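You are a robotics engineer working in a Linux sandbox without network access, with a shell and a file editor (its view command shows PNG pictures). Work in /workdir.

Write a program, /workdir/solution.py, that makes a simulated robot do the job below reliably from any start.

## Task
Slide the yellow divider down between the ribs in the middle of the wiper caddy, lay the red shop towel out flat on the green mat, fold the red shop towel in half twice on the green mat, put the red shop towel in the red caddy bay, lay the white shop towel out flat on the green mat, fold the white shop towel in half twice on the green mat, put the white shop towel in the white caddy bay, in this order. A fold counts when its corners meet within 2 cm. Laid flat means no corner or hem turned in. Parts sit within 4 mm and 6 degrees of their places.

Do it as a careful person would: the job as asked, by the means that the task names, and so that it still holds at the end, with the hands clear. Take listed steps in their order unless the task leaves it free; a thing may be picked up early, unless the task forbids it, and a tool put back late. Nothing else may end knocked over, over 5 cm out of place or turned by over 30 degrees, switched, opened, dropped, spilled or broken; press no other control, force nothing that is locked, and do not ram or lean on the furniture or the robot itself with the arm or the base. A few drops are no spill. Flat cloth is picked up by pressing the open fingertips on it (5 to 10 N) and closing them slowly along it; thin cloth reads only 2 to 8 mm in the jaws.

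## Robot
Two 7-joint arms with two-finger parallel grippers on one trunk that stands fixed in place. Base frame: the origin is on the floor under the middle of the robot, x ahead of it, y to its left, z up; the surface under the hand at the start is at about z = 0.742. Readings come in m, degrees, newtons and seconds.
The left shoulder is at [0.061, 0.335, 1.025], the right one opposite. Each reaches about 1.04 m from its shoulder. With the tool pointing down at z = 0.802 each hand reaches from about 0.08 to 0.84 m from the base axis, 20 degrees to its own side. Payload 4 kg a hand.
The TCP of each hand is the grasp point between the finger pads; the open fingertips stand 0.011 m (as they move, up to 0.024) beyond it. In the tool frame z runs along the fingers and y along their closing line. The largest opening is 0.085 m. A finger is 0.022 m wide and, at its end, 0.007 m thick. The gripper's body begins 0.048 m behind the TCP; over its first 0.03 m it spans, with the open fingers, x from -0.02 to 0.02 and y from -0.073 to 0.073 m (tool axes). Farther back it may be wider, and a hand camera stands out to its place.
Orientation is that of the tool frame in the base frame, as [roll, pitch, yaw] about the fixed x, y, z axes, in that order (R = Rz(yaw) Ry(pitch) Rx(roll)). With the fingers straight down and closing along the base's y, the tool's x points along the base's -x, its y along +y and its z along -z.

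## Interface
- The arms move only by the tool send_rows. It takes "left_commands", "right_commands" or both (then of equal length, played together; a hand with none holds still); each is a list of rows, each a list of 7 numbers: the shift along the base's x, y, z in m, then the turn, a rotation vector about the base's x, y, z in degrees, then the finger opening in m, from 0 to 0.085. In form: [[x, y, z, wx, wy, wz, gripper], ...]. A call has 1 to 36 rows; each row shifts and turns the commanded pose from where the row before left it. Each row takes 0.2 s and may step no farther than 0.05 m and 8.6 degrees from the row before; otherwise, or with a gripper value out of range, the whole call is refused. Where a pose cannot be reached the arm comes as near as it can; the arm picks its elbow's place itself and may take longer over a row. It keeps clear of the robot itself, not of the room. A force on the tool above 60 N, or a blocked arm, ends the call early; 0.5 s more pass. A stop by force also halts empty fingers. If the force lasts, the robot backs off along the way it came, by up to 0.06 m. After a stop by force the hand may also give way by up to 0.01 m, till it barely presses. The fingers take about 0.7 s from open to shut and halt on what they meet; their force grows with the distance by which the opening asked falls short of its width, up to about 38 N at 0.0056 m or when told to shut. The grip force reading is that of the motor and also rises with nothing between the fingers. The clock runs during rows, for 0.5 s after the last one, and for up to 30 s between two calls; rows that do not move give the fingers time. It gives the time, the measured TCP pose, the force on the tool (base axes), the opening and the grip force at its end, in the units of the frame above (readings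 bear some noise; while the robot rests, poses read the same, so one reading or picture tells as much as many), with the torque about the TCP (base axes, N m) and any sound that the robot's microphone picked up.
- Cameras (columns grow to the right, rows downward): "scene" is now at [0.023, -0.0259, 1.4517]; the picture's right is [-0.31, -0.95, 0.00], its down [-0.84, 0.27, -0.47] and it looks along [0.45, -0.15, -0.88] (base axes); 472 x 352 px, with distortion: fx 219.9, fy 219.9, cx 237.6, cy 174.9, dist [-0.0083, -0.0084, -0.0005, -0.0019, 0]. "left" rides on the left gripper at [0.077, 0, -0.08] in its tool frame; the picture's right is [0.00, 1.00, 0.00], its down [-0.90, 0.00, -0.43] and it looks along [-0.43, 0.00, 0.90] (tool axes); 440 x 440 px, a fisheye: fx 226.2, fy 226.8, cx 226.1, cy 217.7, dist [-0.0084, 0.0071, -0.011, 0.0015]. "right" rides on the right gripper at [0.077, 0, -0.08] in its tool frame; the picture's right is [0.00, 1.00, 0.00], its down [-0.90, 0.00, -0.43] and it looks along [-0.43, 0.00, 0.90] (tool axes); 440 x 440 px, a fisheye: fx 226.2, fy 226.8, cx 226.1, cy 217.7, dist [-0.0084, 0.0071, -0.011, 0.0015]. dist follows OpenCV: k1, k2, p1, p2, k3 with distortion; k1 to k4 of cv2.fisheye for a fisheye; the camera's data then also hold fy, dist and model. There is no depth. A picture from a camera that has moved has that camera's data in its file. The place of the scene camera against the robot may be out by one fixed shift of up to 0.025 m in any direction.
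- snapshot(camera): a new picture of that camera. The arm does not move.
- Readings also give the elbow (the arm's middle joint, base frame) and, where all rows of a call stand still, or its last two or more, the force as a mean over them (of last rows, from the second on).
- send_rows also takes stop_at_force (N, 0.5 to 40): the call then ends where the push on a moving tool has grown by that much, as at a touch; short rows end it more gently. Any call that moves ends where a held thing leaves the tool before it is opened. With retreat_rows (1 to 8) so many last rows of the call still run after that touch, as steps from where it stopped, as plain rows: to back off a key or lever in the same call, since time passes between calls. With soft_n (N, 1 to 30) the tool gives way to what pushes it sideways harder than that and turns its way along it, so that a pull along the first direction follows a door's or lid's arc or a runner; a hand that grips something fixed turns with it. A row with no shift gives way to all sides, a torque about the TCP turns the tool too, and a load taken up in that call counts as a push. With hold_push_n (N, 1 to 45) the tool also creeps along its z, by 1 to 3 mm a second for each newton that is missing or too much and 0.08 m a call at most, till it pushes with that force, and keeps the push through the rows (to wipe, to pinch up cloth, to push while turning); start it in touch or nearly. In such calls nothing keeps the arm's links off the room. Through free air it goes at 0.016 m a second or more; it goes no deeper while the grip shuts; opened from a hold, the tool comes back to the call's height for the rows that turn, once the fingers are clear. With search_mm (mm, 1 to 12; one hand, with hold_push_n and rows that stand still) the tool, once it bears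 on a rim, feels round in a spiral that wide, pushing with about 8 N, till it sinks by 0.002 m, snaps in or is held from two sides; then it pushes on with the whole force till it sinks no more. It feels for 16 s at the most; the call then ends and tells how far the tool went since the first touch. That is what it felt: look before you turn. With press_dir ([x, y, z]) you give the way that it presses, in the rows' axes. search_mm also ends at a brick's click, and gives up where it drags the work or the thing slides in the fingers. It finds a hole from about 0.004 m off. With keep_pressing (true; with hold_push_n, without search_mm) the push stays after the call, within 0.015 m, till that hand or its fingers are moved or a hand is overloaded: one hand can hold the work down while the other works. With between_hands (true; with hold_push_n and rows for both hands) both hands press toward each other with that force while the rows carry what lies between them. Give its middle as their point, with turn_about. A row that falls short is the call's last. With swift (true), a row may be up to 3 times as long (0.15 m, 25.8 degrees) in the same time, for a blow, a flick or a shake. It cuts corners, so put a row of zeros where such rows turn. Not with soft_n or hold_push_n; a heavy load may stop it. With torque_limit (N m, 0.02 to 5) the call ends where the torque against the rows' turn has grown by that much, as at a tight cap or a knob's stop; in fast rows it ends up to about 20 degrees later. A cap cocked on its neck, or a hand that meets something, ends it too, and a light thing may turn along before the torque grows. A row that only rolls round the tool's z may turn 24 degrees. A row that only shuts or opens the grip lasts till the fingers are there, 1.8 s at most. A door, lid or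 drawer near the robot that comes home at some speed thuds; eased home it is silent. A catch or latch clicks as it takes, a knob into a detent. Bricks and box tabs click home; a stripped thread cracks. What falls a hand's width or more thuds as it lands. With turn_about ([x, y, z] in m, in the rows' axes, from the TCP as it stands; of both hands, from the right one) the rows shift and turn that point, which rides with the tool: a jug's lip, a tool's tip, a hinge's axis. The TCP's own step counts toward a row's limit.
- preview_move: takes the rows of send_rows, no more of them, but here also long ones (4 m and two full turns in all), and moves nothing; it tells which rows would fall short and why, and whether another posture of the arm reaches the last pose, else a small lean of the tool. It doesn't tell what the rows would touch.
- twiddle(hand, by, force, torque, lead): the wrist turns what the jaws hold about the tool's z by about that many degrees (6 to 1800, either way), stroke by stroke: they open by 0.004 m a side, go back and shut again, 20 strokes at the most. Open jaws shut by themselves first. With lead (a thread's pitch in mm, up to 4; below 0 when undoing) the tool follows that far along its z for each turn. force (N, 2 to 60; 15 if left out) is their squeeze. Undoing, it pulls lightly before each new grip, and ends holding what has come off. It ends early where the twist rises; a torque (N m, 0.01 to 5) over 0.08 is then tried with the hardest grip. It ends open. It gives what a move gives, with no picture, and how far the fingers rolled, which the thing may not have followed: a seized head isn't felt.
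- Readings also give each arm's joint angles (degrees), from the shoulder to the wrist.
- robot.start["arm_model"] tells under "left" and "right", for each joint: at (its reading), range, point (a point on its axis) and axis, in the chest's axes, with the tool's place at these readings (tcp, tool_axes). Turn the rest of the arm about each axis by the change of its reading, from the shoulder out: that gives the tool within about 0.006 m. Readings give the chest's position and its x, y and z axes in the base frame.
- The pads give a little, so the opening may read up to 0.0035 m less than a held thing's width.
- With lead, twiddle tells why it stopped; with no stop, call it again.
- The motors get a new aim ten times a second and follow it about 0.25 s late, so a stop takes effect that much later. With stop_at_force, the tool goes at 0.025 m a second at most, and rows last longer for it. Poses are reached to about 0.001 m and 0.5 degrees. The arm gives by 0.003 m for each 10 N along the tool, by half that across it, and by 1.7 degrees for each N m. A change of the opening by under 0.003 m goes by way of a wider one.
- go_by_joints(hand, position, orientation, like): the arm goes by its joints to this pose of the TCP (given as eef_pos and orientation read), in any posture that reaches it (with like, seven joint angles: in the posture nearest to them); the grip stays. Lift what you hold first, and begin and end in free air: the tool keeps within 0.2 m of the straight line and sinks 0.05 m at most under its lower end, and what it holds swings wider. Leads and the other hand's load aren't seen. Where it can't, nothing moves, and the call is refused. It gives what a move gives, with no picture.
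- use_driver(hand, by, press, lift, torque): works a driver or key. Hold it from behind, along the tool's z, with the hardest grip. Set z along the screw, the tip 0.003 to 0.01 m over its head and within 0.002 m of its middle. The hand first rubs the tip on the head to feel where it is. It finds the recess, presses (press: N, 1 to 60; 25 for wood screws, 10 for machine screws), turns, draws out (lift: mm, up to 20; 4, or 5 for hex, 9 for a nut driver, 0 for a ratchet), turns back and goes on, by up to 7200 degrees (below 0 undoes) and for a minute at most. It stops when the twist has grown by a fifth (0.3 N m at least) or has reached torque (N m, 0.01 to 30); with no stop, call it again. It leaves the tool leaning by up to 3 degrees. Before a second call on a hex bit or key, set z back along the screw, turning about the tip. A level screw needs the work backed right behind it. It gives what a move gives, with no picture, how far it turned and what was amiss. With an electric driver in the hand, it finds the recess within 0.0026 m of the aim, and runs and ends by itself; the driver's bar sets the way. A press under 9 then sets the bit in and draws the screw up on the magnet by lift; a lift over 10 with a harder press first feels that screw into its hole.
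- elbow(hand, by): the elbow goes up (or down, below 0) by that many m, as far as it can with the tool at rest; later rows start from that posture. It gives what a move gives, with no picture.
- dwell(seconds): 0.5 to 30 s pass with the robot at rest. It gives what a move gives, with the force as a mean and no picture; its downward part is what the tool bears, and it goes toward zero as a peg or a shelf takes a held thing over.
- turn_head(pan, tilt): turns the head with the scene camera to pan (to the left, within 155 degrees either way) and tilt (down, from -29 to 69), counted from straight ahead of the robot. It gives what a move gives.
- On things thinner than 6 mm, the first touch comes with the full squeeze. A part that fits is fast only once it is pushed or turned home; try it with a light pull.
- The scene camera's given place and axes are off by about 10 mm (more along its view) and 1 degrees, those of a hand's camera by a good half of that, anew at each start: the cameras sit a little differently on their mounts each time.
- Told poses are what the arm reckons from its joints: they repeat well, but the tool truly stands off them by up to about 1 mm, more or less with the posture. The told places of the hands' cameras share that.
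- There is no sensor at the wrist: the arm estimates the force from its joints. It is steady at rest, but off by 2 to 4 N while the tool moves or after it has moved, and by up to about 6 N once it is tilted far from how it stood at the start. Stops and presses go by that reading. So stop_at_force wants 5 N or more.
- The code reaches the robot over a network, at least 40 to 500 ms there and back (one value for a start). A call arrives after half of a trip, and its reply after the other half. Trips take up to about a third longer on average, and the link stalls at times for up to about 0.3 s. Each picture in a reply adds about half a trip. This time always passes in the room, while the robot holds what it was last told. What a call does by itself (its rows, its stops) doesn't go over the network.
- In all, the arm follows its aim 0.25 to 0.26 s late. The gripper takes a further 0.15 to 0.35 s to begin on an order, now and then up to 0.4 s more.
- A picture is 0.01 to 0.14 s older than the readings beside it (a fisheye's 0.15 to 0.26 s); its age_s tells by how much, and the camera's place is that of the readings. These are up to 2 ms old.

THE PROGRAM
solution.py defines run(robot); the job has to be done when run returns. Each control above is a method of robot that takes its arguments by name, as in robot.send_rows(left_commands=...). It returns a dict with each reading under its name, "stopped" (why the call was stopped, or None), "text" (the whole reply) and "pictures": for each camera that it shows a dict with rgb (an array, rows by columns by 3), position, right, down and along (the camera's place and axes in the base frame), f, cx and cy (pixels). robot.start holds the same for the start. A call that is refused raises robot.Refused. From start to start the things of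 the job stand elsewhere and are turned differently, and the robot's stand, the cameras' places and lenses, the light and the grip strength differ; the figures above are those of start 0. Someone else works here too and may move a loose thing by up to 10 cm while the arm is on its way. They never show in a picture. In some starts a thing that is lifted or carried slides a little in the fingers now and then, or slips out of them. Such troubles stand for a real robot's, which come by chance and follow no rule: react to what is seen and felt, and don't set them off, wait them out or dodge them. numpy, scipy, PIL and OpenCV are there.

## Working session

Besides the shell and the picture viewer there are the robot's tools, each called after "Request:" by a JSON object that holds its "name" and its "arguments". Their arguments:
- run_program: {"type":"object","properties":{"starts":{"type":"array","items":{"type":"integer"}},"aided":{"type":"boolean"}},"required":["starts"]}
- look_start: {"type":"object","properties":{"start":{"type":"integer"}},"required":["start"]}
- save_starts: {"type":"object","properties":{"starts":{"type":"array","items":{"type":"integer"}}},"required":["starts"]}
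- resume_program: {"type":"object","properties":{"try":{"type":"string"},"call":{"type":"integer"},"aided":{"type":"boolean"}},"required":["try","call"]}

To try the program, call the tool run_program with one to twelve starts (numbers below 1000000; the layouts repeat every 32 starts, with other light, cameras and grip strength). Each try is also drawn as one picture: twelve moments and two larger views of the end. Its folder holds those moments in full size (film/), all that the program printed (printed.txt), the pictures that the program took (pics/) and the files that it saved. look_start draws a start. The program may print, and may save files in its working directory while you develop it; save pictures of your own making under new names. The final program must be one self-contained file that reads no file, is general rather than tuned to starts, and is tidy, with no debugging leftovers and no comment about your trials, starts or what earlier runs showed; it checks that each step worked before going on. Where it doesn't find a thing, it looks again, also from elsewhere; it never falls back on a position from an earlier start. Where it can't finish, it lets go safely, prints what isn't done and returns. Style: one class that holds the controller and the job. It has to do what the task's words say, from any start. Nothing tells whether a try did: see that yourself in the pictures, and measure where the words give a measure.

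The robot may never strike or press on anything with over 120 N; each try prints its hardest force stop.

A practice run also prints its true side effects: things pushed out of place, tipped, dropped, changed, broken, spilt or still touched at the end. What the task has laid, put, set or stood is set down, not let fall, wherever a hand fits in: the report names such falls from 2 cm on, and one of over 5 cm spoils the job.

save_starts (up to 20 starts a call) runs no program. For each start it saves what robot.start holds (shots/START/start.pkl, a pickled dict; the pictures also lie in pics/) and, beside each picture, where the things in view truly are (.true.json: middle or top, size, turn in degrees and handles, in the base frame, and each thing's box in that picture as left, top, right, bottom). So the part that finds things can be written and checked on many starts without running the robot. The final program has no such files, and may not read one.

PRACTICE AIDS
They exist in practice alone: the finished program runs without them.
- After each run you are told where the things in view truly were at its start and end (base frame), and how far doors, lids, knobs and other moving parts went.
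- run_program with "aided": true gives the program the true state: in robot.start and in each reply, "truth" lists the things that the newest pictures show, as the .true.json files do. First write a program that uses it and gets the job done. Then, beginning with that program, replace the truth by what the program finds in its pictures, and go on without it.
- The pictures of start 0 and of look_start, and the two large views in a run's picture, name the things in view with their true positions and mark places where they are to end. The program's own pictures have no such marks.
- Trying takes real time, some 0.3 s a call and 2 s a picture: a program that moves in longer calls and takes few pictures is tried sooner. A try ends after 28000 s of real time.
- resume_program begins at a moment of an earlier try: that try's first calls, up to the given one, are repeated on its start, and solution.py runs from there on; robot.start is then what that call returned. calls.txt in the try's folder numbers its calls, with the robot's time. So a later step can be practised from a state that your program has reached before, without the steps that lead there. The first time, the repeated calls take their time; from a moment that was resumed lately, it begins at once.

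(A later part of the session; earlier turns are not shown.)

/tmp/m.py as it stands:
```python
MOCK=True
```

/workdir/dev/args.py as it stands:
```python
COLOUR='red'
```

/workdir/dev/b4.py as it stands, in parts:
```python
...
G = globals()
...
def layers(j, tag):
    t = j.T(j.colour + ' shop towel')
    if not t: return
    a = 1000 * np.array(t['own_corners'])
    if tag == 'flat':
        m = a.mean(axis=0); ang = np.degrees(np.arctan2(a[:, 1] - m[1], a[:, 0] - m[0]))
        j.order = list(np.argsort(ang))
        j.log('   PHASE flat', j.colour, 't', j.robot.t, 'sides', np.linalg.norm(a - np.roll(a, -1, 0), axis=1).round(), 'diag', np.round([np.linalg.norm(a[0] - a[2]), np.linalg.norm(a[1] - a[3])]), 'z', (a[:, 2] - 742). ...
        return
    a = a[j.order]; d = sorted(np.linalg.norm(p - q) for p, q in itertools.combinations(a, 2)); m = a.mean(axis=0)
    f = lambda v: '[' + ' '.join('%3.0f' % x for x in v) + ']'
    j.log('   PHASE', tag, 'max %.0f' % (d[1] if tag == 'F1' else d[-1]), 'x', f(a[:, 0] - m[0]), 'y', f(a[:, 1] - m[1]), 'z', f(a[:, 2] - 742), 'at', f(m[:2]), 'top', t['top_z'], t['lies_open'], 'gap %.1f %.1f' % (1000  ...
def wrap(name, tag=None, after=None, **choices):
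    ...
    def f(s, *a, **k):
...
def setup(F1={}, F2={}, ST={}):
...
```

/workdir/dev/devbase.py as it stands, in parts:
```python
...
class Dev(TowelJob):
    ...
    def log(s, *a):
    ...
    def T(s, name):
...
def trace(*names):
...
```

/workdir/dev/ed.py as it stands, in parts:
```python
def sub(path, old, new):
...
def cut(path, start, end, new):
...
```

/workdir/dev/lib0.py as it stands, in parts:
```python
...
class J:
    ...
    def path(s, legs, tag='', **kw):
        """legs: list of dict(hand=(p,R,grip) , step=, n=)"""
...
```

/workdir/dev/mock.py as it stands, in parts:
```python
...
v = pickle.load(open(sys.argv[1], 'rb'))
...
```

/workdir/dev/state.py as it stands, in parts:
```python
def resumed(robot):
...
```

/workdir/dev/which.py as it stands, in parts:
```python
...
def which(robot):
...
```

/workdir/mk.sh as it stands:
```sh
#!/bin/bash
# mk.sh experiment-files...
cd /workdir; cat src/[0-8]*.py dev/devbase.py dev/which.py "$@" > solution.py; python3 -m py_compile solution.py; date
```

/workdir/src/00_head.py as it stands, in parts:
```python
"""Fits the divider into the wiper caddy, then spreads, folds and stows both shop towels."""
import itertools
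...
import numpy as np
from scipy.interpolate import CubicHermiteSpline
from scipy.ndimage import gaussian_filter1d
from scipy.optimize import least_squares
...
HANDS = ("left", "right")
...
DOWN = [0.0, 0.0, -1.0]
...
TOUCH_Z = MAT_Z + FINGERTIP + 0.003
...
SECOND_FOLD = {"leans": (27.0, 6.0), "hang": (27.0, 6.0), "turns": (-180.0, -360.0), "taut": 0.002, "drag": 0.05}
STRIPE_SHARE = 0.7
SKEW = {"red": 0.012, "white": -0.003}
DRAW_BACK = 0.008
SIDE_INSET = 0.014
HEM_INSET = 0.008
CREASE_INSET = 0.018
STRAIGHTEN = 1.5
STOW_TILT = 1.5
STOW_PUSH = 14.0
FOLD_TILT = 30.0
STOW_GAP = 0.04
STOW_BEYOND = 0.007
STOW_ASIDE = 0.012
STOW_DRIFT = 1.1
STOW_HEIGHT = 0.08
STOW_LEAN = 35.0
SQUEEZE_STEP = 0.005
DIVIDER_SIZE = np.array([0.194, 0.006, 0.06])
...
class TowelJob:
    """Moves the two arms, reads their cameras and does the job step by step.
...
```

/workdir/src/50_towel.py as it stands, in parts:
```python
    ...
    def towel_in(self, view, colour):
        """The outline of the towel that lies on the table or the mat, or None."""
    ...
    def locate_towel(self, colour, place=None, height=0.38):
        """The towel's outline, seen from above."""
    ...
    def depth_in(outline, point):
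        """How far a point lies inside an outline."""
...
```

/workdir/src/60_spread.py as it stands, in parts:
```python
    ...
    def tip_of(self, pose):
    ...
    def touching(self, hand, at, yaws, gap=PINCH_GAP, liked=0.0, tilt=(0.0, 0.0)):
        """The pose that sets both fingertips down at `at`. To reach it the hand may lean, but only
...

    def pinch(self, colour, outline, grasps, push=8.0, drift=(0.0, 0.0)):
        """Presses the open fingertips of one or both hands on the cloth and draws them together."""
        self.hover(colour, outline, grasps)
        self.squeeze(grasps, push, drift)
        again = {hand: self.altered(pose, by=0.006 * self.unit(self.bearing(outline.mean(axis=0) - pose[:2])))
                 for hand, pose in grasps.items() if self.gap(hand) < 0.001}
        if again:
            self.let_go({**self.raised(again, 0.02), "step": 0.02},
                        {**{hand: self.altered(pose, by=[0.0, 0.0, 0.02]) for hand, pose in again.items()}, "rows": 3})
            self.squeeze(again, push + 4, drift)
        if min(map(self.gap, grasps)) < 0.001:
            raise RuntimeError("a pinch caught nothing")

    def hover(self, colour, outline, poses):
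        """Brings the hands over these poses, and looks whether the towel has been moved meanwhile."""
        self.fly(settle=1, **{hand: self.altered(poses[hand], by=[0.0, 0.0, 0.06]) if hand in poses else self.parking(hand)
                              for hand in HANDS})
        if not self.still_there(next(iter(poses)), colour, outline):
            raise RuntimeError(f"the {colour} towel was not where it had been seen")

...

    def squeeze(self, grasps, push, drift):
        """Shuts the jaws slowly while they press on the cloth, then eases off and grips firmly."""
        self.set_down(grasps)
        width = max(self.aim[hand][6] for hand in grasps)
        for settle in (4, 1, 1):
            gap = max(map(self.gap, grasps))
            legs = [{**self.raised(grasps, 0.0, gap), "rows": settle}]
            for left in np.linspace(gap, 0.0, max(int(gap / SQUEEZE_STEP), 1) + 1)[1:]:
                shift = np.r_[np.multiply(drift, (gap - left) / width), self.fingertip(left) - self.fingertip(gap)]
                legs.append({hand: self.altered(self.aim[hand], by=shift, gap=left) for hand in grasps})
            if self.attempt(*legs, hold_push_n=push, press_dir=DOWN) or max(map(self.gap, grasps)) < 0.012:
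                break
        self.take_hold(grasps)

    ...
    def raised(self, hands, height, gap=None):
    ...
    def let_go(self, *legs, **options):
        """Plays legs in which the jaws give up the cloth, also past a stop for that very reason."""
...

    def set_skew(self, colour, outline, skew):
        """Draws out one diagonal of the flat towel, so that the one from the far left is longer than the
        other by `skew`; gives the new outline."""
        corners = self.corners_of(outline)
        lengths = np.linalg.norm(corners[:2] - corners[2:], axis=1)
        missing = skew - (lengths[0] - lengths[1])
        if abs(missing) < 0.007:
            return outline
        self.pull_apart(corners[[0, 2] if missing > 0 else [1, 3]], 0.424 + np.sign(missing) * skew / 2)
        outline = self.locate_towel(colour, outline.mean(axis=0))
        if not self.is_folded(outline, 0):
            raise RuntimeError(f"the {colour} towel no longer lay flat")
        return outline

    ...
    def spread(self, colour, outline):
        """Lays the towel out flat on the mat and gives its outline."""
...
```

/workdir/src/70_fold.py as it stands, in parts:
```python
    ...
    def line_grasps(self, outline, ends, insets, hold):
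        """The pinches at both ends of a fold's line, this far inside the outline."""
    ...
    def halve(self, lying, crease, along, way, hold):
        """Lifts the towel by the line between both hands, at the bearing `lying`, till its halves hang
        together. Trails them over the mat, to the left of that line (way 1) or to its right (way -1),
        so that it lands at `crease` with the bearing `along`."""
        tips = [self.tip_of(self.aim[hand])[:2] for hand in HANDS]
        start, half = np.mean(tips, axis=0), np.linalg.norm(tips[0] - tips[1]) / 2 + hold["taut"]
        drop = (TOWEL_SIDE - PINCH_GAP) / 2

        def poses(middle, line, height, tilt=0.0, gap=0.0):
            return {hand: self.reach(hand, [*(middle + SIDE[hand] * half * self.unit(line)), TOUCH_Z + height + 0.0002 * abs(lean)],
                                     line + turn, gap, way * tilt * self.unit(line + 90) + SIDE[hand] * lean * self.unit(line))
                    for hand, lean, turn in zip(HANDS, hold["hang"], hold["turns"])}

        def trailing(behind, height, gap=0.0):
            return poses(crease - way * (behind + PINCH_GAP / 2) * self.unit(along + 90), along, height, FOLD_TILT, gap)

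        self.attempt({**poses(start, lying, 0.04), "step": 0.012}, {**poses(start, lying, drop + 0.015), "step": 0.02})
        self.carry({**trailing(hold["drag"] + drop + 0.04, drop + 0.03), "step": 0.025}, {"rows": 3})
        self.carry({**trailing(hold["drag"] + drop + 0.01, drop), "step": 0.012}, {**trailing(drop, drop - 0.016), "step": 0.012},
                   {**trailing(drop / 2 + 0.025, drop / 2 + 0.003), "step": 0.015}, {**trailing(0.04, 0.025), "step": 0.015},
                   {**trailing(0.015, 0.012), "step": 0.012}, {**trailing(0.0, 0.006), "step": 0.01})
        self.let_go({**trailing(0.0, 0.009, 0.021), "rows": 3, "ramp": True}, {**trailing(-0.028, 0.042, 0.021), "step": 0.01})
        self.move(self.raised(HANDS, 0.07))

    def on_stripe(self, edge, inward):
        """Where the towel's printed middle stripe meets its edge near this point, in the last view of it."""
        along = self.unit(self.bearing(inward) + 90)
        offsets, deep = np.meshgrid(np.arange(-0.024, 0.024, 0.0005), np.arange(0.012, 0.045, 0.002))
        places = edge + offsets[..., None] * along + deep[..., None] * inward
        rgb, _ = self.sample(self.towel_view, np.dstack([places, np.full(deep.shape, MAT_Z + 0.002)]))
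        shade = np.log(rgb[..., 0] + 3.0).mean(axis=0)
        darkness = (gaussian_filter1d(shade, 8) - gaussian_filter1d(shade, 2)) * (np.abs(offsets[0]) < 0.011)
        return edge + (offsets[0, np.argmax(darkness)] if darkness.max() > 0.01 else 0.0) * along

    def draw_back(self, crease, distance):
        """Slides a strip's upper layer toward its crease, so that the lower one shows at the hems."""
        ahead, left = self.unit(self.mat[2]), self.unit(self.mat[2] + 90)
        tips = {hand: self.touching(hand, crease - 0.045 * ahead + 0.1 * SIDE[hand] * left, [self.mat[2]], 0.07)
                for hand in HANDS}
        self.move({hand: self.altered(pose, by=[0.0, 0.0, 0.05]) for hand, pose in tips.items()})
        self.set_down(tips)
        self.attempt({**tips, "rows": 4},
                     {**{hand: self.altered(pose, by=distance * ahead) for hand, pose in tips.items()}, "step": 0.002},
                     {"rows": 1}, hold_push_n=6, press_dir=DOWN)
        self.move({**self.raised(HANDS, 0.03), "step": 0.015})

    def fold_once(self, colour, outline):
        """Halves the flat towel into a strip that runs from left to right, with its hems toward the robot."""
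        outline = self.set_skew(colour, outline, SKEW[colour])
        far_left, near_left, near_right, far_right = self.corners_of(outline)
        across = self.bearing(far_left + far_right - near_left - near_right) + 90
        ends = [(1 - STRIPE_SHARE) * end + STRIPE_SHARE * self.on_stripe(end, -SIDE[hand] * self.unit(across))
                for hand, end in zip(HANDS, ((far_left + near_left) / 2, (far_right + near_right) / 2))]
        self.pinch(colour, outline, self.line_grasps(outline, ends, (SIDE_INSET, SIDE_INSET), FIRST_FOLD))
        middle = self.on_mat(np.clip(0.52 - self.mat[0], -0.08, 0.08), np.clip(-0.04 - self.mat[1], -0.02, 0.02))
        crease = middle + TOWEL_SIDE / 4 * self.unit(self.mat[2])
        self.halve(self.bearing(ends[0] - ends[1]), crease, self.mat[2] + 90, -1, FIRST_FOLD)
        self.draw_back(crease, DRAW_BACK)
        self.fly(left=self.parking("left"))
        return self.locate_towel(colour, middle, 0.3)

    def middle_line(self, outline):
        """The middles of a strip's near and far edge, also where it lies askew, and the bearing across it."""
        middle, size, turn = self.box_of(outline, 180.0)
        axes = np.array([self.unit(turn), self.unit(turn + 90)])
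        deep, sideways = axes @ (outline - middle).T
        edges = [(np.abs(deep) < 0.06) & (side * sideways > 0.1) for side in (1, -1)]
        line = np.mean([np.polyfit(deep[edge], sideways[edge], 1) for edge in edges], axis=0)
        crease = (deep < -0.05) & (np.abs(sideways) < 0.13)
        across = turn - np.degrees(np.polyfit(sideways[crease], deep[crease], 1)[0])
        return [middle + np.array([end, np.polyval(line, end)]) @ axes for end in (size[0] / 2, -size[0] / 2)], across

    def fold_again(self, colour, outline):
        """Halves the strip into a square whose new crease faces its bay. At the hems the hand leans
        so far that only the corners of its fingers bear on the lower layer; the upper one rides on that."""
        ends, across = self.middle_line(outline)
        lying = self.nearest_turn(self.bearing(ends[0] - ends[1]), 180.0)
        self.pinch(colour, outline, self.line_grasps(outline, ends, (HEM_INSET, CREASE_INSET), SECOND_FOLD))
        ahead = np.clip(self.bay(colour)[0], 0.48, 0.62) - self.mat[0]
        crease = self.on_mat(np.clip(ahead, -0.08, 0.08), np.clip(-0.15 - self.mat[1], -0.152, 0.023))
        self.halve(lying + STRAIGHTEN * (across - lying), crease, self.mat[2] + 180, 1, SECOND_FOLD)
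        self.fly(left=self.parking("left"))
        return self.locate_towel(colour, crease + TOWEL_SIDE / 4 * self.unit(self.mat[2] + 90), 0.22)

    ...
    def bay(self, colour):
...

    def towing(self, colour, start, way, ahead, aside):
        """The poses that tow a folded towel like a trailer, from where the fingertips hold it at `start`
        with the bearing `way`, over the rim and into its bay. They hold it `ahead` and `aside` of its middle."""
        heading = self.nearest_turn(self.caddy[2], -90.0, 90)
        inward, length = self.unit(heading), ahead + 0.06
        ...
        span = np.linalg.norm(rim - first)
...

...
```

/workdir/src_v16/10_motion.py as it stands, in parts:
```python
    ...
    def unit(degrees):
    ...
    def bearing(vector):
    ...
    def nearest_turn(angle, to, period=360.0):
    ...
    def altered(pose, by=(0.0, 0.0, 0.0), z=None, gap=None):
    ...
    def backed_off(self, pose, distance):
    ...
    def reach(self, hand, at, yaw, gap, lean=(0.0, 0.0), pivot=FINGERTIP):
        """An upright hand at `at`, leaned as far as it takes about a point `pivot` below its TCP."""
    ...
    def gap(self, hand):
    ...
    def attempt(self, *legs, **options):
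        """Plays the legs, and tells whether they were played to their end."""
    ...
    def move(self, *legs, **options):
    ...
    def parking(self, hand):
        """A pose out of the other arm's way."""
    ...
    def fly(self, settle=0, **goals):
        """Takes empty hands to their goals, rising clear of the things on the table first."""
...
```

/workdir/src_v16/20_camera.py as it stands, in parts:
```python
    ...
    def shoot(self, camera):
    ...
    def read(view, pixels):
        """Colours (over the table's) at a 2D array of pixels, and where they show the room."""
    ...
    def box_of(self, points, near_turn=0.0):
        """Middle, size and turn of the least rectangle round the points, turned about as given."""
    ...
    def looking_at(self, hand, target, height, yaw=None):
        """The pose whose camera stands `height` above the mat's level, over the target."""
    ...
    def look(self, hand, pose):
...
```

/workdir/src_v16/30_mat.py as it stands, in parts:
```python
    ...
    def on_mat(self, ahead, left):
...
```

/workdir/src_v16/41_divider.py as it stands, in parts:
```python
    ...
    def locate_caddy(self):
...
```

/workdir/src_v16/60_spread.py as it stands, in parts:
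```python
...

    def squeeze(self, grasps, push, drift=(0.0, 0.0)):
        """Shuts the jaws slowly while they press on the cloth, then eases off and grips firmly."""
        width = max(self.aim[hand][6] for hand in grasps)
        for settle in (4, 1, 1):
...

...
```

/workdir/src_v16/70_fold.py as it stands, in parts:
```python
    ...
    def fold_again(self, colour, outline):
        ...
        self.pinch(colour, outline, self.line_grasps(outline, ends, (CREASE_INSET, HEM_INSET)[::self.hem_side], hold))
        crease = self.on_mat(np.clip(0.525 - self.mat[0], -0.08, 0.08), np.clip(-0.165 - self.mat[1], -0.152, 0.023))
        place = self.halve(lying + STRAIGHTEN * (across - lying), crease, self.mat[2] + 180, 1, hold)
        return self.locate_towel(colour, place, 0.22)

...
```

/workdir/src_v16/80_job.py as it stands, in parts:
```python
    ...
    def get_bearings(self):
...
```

```bash
cd /workdir && cp -r src src_v17 && python3 - <<'E'
import sys; sys.path.insert(0,'dev')
from ed import *
sub('00_head.py','from scipy.interpolate import CubicHermiteSpline\n','')
sub('00_head.py','DRAW_BACK = 0.008\n','GATHER = 0.012\n')
sub('00_head.py','STRIPE_SHARE = 0.7','STRIPE_SHARE = 0.3')
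sub('00_head.py','''STOW_HEIGHT = 0.08
STOW_LEAN = 35.0
''','''STOW_LEAN = 25.0
''')
cut('60_spread.py','    def pinch(','    def hover(','''    def pinch(self, colour, outline, grasps, push=8.0, drift=(0.0, 0.0)):
        """Presses the open fingertips of one or both hands on the cloth and draws them together.
        A hand that stays empty tries once more, farther in and harder."""
        self.hover(colour, outline, grasps)
        self.set_down(grasps)
        self.squeeze(grasps, push, drift)
        again = {hand: self.altered(pose, by=0.006 * self.unit(self.bearing(outline.mean(axis=0) - pose[:2])))
                 for hand, pose in grasps.items() if self.gap(hand) < 0.001}
        if again:
            self.let_go({**self.raised(again, 0.02), "step": 0.02},
                        {**{hand: self.altered(pose, by=[0.0, 0.0, 0.02]) for hand, pose in again.items()}, "rows": 3})
            self.set_down(again)
            self.squeeze(again, push + 4, drift)
        if min(map(self.gap, grasps)) < 0.001:
            raise RuntimeError("a pinch caught nothing")

''')
sub('60_spread.py','''{hand: self.altered(poses[hand], by=[0.0, 0.0, 0.06]) if hand in poses else self.parking(hand)
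                              for hand in HANDS})''','''{hand: self.backed_off(poses[hand], 0.06) if hand in poses else self.parking(hand) for hand in HANDS})''')
sub('60_spread.py','''    def squeeze(self, grasps, push, drift):
        """Shuts the jaws slowly while they press on the cloth, then eases off and grips firmly."""
        self.set_down(grasps)
''','''    def squeeze(self, grasps, push, drift=(0.0, 0.0)):
        """Shuts the jaws slowly while they press on the cloth, then eases off and grips firmly."""
''')
cut('70_fold.py','    def draw_back(','    def fold_once(','')
sub('70_fold.py','''        self.draw_back(crease, DRAW_BACK)
        self.fly(left=self.parking("left"))
''','')
sub('70_fold.py','''        self.move(self.raised(HANDS, 0.07))
''','''        self.move(self.raised(HANDS, 0.07))
        self.fly(left=self.parking("left"))
''')
cut('70_fold.py','    def fold_again(','        ahead = np.clip(self.bay','''    def pinch_strip(self, colour, outline, ends):
        """Pinches a strip at both ends of its middle line. A pinch takes only a layer that it touches,
        so the right hand first gathers the upper one a little, and the left sets down on the lower one."""
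        grasps = self.line_grasps(outline, ends, (HEM_INSET, CREASE_INSET), SECOND_FOLD)
        inward = self.unit(self.bearing(ends[1] - ends[0]))
        gather = self.touching("right", ends[0] + 0.078 * inward, [self.bearing(inward) - 90], 0.05)
        self.hover(colour, outline, {"right": gather, "left": grasps["left"]})
        self.set_down({"right": gather})
        gathered = self.altered(gather, by=GATHER / 2 * inward, gap=gather[6] - GATHER)
        self.attempt({"right": gather, "rows": 4}, {"right": gathered, "rows": 3, "ramp": True}, {"rows": 1},
                     hold_push_n=7, press_dir=DOWN)
        self.set_down({"left": grasps["left"]})
        self.attempt({"left": grasps["left"], "rows": 4}, hold_push_n=7, press_dir=DOWN)
        self.let_go({**self.raised(["right"], 0.03), "step": 0.015})
        self.move({"right": self.altered(grasps["right"], by=[0.0, 0.0, 0.035])})
        self.set_down({"right": grasps["right"]})
        self.squeeze(grasps, 8.0)
        if min(map(self.gap, grasps)) < 0.001:
            raise RuntimeError("a pinch caught nothing")

    def fold_again(self, colour, outline):
        """Halves the strip into a square whose new crease faces the caddy."""
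        ends, across = self.middle_line(outline)
        lying = self.nearest_turn(self.bearing(ends[0] - ends[1]), 180.0)
        self.pinch_strip(colour, outline, ends)
''')
sub('70_fold.py','''        ahead = np.clip(self.bay(colour)[0], 0.48, 0.62) - self.mat[0]
        crease = self.on_mat(np.clip(ahead, -0.08, 0.08), np.clip(-0.15 - self.mat[1], -0.152, 0.023))
''','''        crease = self.on_mat(np.clip(0.525 - self.mat[0], -0.08, 0.08), np.clip(-0.165 - self.mat[1], -0.152, 0.023))
''')
sub('70_fold.py','''        self.fly(left=self.parking("left"))
        return self.locate_towel(colour, crease +''','''        return self.locate_towel(colour, crease +''')
s=open('src/70_fold.py').read()
s=s[:s.index('    def towing(')]+'''    def shift_square(self, colour, outline, goal, heading):
        """Lifts the folded towel by its last crease and trails it down so that it lands on `goal`."""
        middle, size, way = self.box_of(outline, self.mat[2] - 90)
        out = self.unit(way)
        edge = middle + size[0] / 2 * out - STOW_ASIDE * self.unit(way + 90)
        edge += self.depth_in(outline, edge) * out
        grasp = self.touching("right", edge - (STOW_GAP / 2 - STOW_BEYOND) * out, [way - 90], STOW_GAP, tilt=STOW_TILT * out)
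        self.pinch(colour, outline, {"right": grasp}, STOW_PUSH, -STOW_DRIFT * (STOW_GAP / 2 - 0.003) * out)
        start = self.tip_of(self.aim["right"])[:2]
        ahead, aside = (start - middle) @ out, (start - middle) @ self.unit(way + 90)
        drop = ahead + 0.08

        def pose(at, turn, height, lean=0.0, gap=0.0):
            return {"right": self.reach("right", [*at, TOUCH_Z + height], turn - 90, gap, lean * self.unit(turn))}

        def trailing(behind, *rest):
            return pose(goal + (ahead - behind) * self.unit(heading) + aside * self.unit(heading + 90), heading, *rest)

        self.carry({**pose(start - 0.005 * out, way, 0.04), "step": 0.012},
                   {**pose(start - 0.04 * out, way, 0.11), "step": 0.02},
                   {**pose(start - 0.06 * out, way, drop + 0.035), "step": 0.02})
        self.carry({**trailing(0.19, drop + 0.035, STOW_LEAN), "step": 0.02}, {"rows": 2})
        self.carry({**trailing(0.14, drop, STOW_LEAN), "step": 0.012}, {**trailing(0.07, 0.08, STOW_LEAN), "step": 0.012},
                   {**trailing(0.005, 0.04, STOW_LEAN), "step": 0.012}, {**trailing(-0.016, 0.012, 10.0), "step": 0.008},
                   {**trailing(-0.012, 0.006, 8.0), "step": 0.008})
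        self.let_go({**trailing(-0.014, 0.006, 8.0, 0.022), "rows": 5, "ramp": True},
                    {**trailing(-0.026, 0.06, 8.0, 0.022), "step": 0.01})

    def stow(self, colour, outline):
        self.shift_square(colour, outline, self.bay(colour), self.nearest_turn(self.caddy[2], -90.0, 90))
        self.look("right", self.looking_at("right", self.bay(colour), 0.22))
'''
open('src/70_fold.py','w').write(s)
E
cat > dev/b7.py <<'E'

LIMIT = 205
def note(s, tag, cam='right'):
    s.shoot(cam); layers(s, tag)
def carry(s, *legs):
    who, up = [f.function for f in inspect.stack(0)[1:3]]
    second = who == 'halve' and up == 'fold_again'
    if who == 'shift_square' and len(legs) == 3: note(s, 'taken')
    TowelJob.carry(s, *legs)
    if second and len(legs) == 2: note(s, 'hanging')
Dev.carry = carry
def squeeze(s, *a, **k):
    f2 = inspect.stack(0)[1].function == 'pinch_strip'
    if f2: s.shoot('left')
    TowelJob.squeeze(s, *a, **k)
    if f2: note(s, 'pinched', 'left')
Dev.squeeze = squeeze
def set_down(s, poses):
    if inspect.stack(0)[1].function == 'pinch_strip' and 'left' in poses: s.shoot('left')
    TowelJob.set_down(s, poses)
Dev.set_down = set_down
trace('middle_line', 'on_stripe')
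WHITE = []
wrap('set_skew', 'flat')
setup()
def spread_of(j):
    a = np.array(j.T(j.colour + ' shop towel')['own_corners'])
    return max(np.linalg.norm(p - q) for p, q in itertools.combinations(a, 2))
def trials(j, colour, o, k):
    for n in range(TRIALS):
        if spread_of(j) > 0.045 and not MOCK: return
        g = GRIPS[(k + n) % len(GRIPS)]; G.update(zip(('STOW_GAP', 'STOW_BEYOND', 'STOW_TILT', 'STOW_PUSH', 'STOW_ASIDE', 'STOW_DRIFT'), g)); j.log('   VAR grip', g)
        if n == TRIALS - 1 or j.robot.t > LAST: return j.stow(colour, o)
        goal = j.on_mat(np.clip(0.53 - j.mat[0], -0.08, 0.08), np.clip(-0.13 - j.mat[1], -0.09, 0.02))
        j.shift_square(colour, o, goal, j.mat[2] - 90)
        o = j.locate_towel(colour, goal, 0.22); layers(j, 'relaid')
def run(robot):
    j = Dev(robot); k = BATCH.index(which(robot)) if which(robot) in BATCH else 0; colour = j.colour = 'white' if which(robot) in WHITE else 'red'
    picked = {name: v[(k // every) % len(v)] for name, (every, v) in VARY.items()}; G.update(picked); G.update(picked.get('SET', {})); j.log('   VAR', picked)
    try:
        j.get_bearings(); j.locate_caddy()
        o = j.spread(colour, j.locate_towel(colour))
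        for step in (j.fold_once, j.fold_again):
            o = step(colour, o)
        trials(j, colour, o, k)
    except Exception:
        j.log(traceback.format_exc())
TRIALS, LAST, MOCK = 5, 350, False
GRIPS = [(0.055, 0.008, 3.5, 14, 0.012, 1.0), (0.04, 0.007, 5.0, 14, 0.012, 1.0), (0.07, 0.008, 3.0, 14, 0.012, 1.0), (0.05, 0.008, 8.0, 10, 0.012, 1.0), (0.04, 0.007, 1.5, 14, 0.025, 1.1)]
E
cat > dev/e73.py <<'E'

def run(robot):
    j = resumed(robot); j.colour = colour = COLOUR
    try:
        j.towel_view = j.shoot('right'); o = j.towel_in(j.towel_view, colour); layers(j, 'flat')
        trials(j, colour, j.fold_again(colour, j.fold_once(colour, o)), 0)
    except Exception:
        j.log(traceback.format_exc())
E
cat > dev/var.py <<'E'
BATCH = [0,1,7,15,17,10,2,3,9,14,5,13]
WHITE = [2,3,9,14,5,13]
VARY = dict(SET=(1, [dict(SECOND_FOLD=dict(SECOND_FOLD, hang=h)) for h in ((27.0, 6.0), (27.0, -8.0))]), HEM_INSET=(2, [0.008, 0.010, 0.009]))
E
./mk.sh dev/state.py dev/b4.py dev/b7.py dev/e73.py dev/args.py /tmp/m.py && python3 dev/mock.py runs/070_start1/v0078* | tail -32 | cut -c1-200; cat dev/mock.py | head -60
```

```text
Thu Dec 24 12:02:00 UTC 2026
16
mock time 228
"""Smoke test: python3 dev/mock.py view.pkl  (plays solution.py against a robot that follows its rows and always shows that picture)"""
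import sys, pickle, os, copy, numpy as np
from scipy.spatial.transform import Rotation as R
v = pickle.load(open(sys.argv[1], 'rb'))
class Mock:
    class Refused(Exception): pass
    def __init__(s):
        s.now = copy.deepcopy(v['now']); s.now.update(text='', stopped=None, truth=list(v['truth'].values())); s.start = s.reply()
    def reply(s, **k): return dict(copy.deepcopy(s.now), **k)
    def send_rows(s, **k):
        for h in ('left', 'right'):
            rows = k.get(h + '_commands', [])
            assert len(rows) <= 36
            for r in rows:
                assert np.linalg.norm(r[:3]) <= 0.05 and np.linalg.norm(r[3:6]) <= 8.6 and 0 <= r[6] <= 0.085, r
                s.now[h + '_eef_pos'] = list(np.add(s.now[h + '_eef_pos'], r[:3]))
                s.now[h + '_orientation'] = list((R.from_rotvec(r[3:6], degrees=True) * R.from_euler('xyz', s.now[h + '_orientation'], degrees=True)).as_euler('xyz', degrees=True))
                s.now[h + '_finger_gap'] = max(r[6], 0.003); s.now[h + '_grasp_force'] = 30.0 if r[6] < 0.004 else 0.0
        s.now['t'] += 0.5 + 0.2 * max(len(k.get(h + '_commands', [])) for h in ('left', 'right'))
        return s.reply()
    def snapshot(s, camera): return s.reply(pictures={camera: {k: v[k] for k in ('rgb', 'position', 'right', 'down', 'along', 'f', 'fy', 'cx', 'cy', 'dist', 'model')}})
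    def dwell(s, **k): return s.reply()
    def go_by_joints(s, hand, position, orientation, like):
        s.now[hand + '_eef_pos'], s.now[hand + '_orientation'] = position, orientation
        return s.reply()
ns = {}; src = open('/workdir/solution.py').read(); os.makedirs('/tmp/mock', exist_ok=True); os.chdir('/tmp/mock')
exec(compile(src, 'solution.py', 'exec'), ns)
m = Mock(); ns['run'](m); print('mock time', round(m.now['t'] - v['now']['t']))
if os.path.exists('log.txt'): os.system("grep -A12 Traceback log.txt | cut -c1-160; grep -c PHASE log.txt; rm -f *")
```

```bash
cd /workdir && cat dev/var.py && cat dev/b7.py && ./mk.sh dev/b4.py dev/b7.py dev/var.py && wc -l solution.py src/*.py
```

```text
BATCH = [0,1,7,15,17,10,2,3,9,14,5,13]
WHITE = [2,3,9,14,5,13]
VARY = dict(SET=(1, [dict(SECOND_FOLD=dict(SECOND_FOLD, hang=h)) for h in ((27.0, 6.0), (27.0, -8.0))]), HEM_INSET=(2, [0.008, 0.010, 0.009]))

LIMIT = 205
def note(s, tag, cam='right'):
    s.shoot(cam); layers(s, tag)
def carry(s, *legs):
    who, up = [f.function for f in inspect.stack(0)[1:3]]
    second = who == 'halve' and up == 'fold_again'
    if who == 'shift_square' and len(legs) == 3: note(s, 'taken')
    TowelJob.carry(s, *legs)
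    if second and len(legs) == 2: note(s, 'hanging')
Dev.carry = carry
def squeeze(s, *a, **k):
    f2 = inspect.stack(0)[1].function == 'pinch_strip'
    if f2: s.shoot('left')
    TowelJob.squeeze(s, *a, **k)
    if f2: note(s, 'pinched', 'left')
Dev.squeeze = squeeze
def set_down(s, poses):
    if inspect.stack(0)[1].function == 'pinch_strip' and 'left' in poses: s.shoot('left')
    TowelJob.set_down(s, poses)
Dev.set_down = set_down
trace('middle_line', 'on_stripe')
WHITE = []
wrap('set_skew', 'flat')
setup()
def spread_of(j):
    a = np.array(j.T(j.colour + ' shop towel')['own_corners'])
    return max(np.linalg.norm(p - q) for p, q in itertools.combinations(a, 2))
def trials(j, colour, o, k):
    for n in range(TRIALS):
        if spread_of(j) > 0.045 and not MOCK: return
        g = GRIPS[(k + n) % len(GRIPS)]; G.update(zip(('STOW_GAP', 'STOW_BEYOND', 'STOW_TILT', 'STOW_PUSH', 'STOW_ASIDE', 'STOW_DRIFT'), g)); j.log('   VAR grip', g)
        if n == TRIALS - 1 or j.robot.t > LAST: return j.stow(colour, o)
        goal = j.on_mat(np.clip(0.53 - j.mat[0], -0.08, 0.08), np.clip(-0.13 - j.mat[1], -0.09, 0.02))
        j.shift_square(colour, o, goal, j.mat[2] - 90)
        o = j.locate_towel(colour, goal, 0.22); layers(j, 'relaid')
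def run(robot):
    j = Dev(robot); k = BATCH.index(which(robot)) if which(robot) in BATCH else 0; colour = j.colour = 'white' if which(robot) in WHITE else 'red'
    picked = {name: v[(k // every) % len(v)] for name, (every, v) in VARY.items()}; G.update(picked); G.update(picked.get('SET', {})); j.log('   VAR', picked)
    try:
        j.get_bearings(); j.locate_caddy()
        o = j.spread(colour, j.locate_towel(colour))
        for step in (j.fold_once, j.fold_again):
            o = step(colour, o)
        trials(j, colour, o, k)
    except Exception:
        j.log(traceback.format_exc())
TRIALS, LAST, MOCK = 5, 350, False
GRIPS = [(0.055, 0.008, 3.5, 14, 0.012, 1.0), (0.04, 0.007, 5.0, 14, 0.012, 1.0), (0.07, 0.008, 3.0, 14, 0.012, 1.0), (0.05, 0.008, 8.0, 10, 0.012, 1.0), (0.04, 0.007, 1.5, 14, 0.025, 1.1)]
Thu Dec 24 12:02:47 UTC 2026
  1682 solution.py
    91 src/00_head.py
   184 src/10_motion.py
   153 src/20_camera.py
    90 src/30_mat.py
   116 src/40_divider.py
   245 src/41_divider.py
    87 src/50_towel.py
   313 src/60_spread.py
   144 src/70_fold.py
    56 src/80_job.py
     4 src/90_run.py
  3165 total
```

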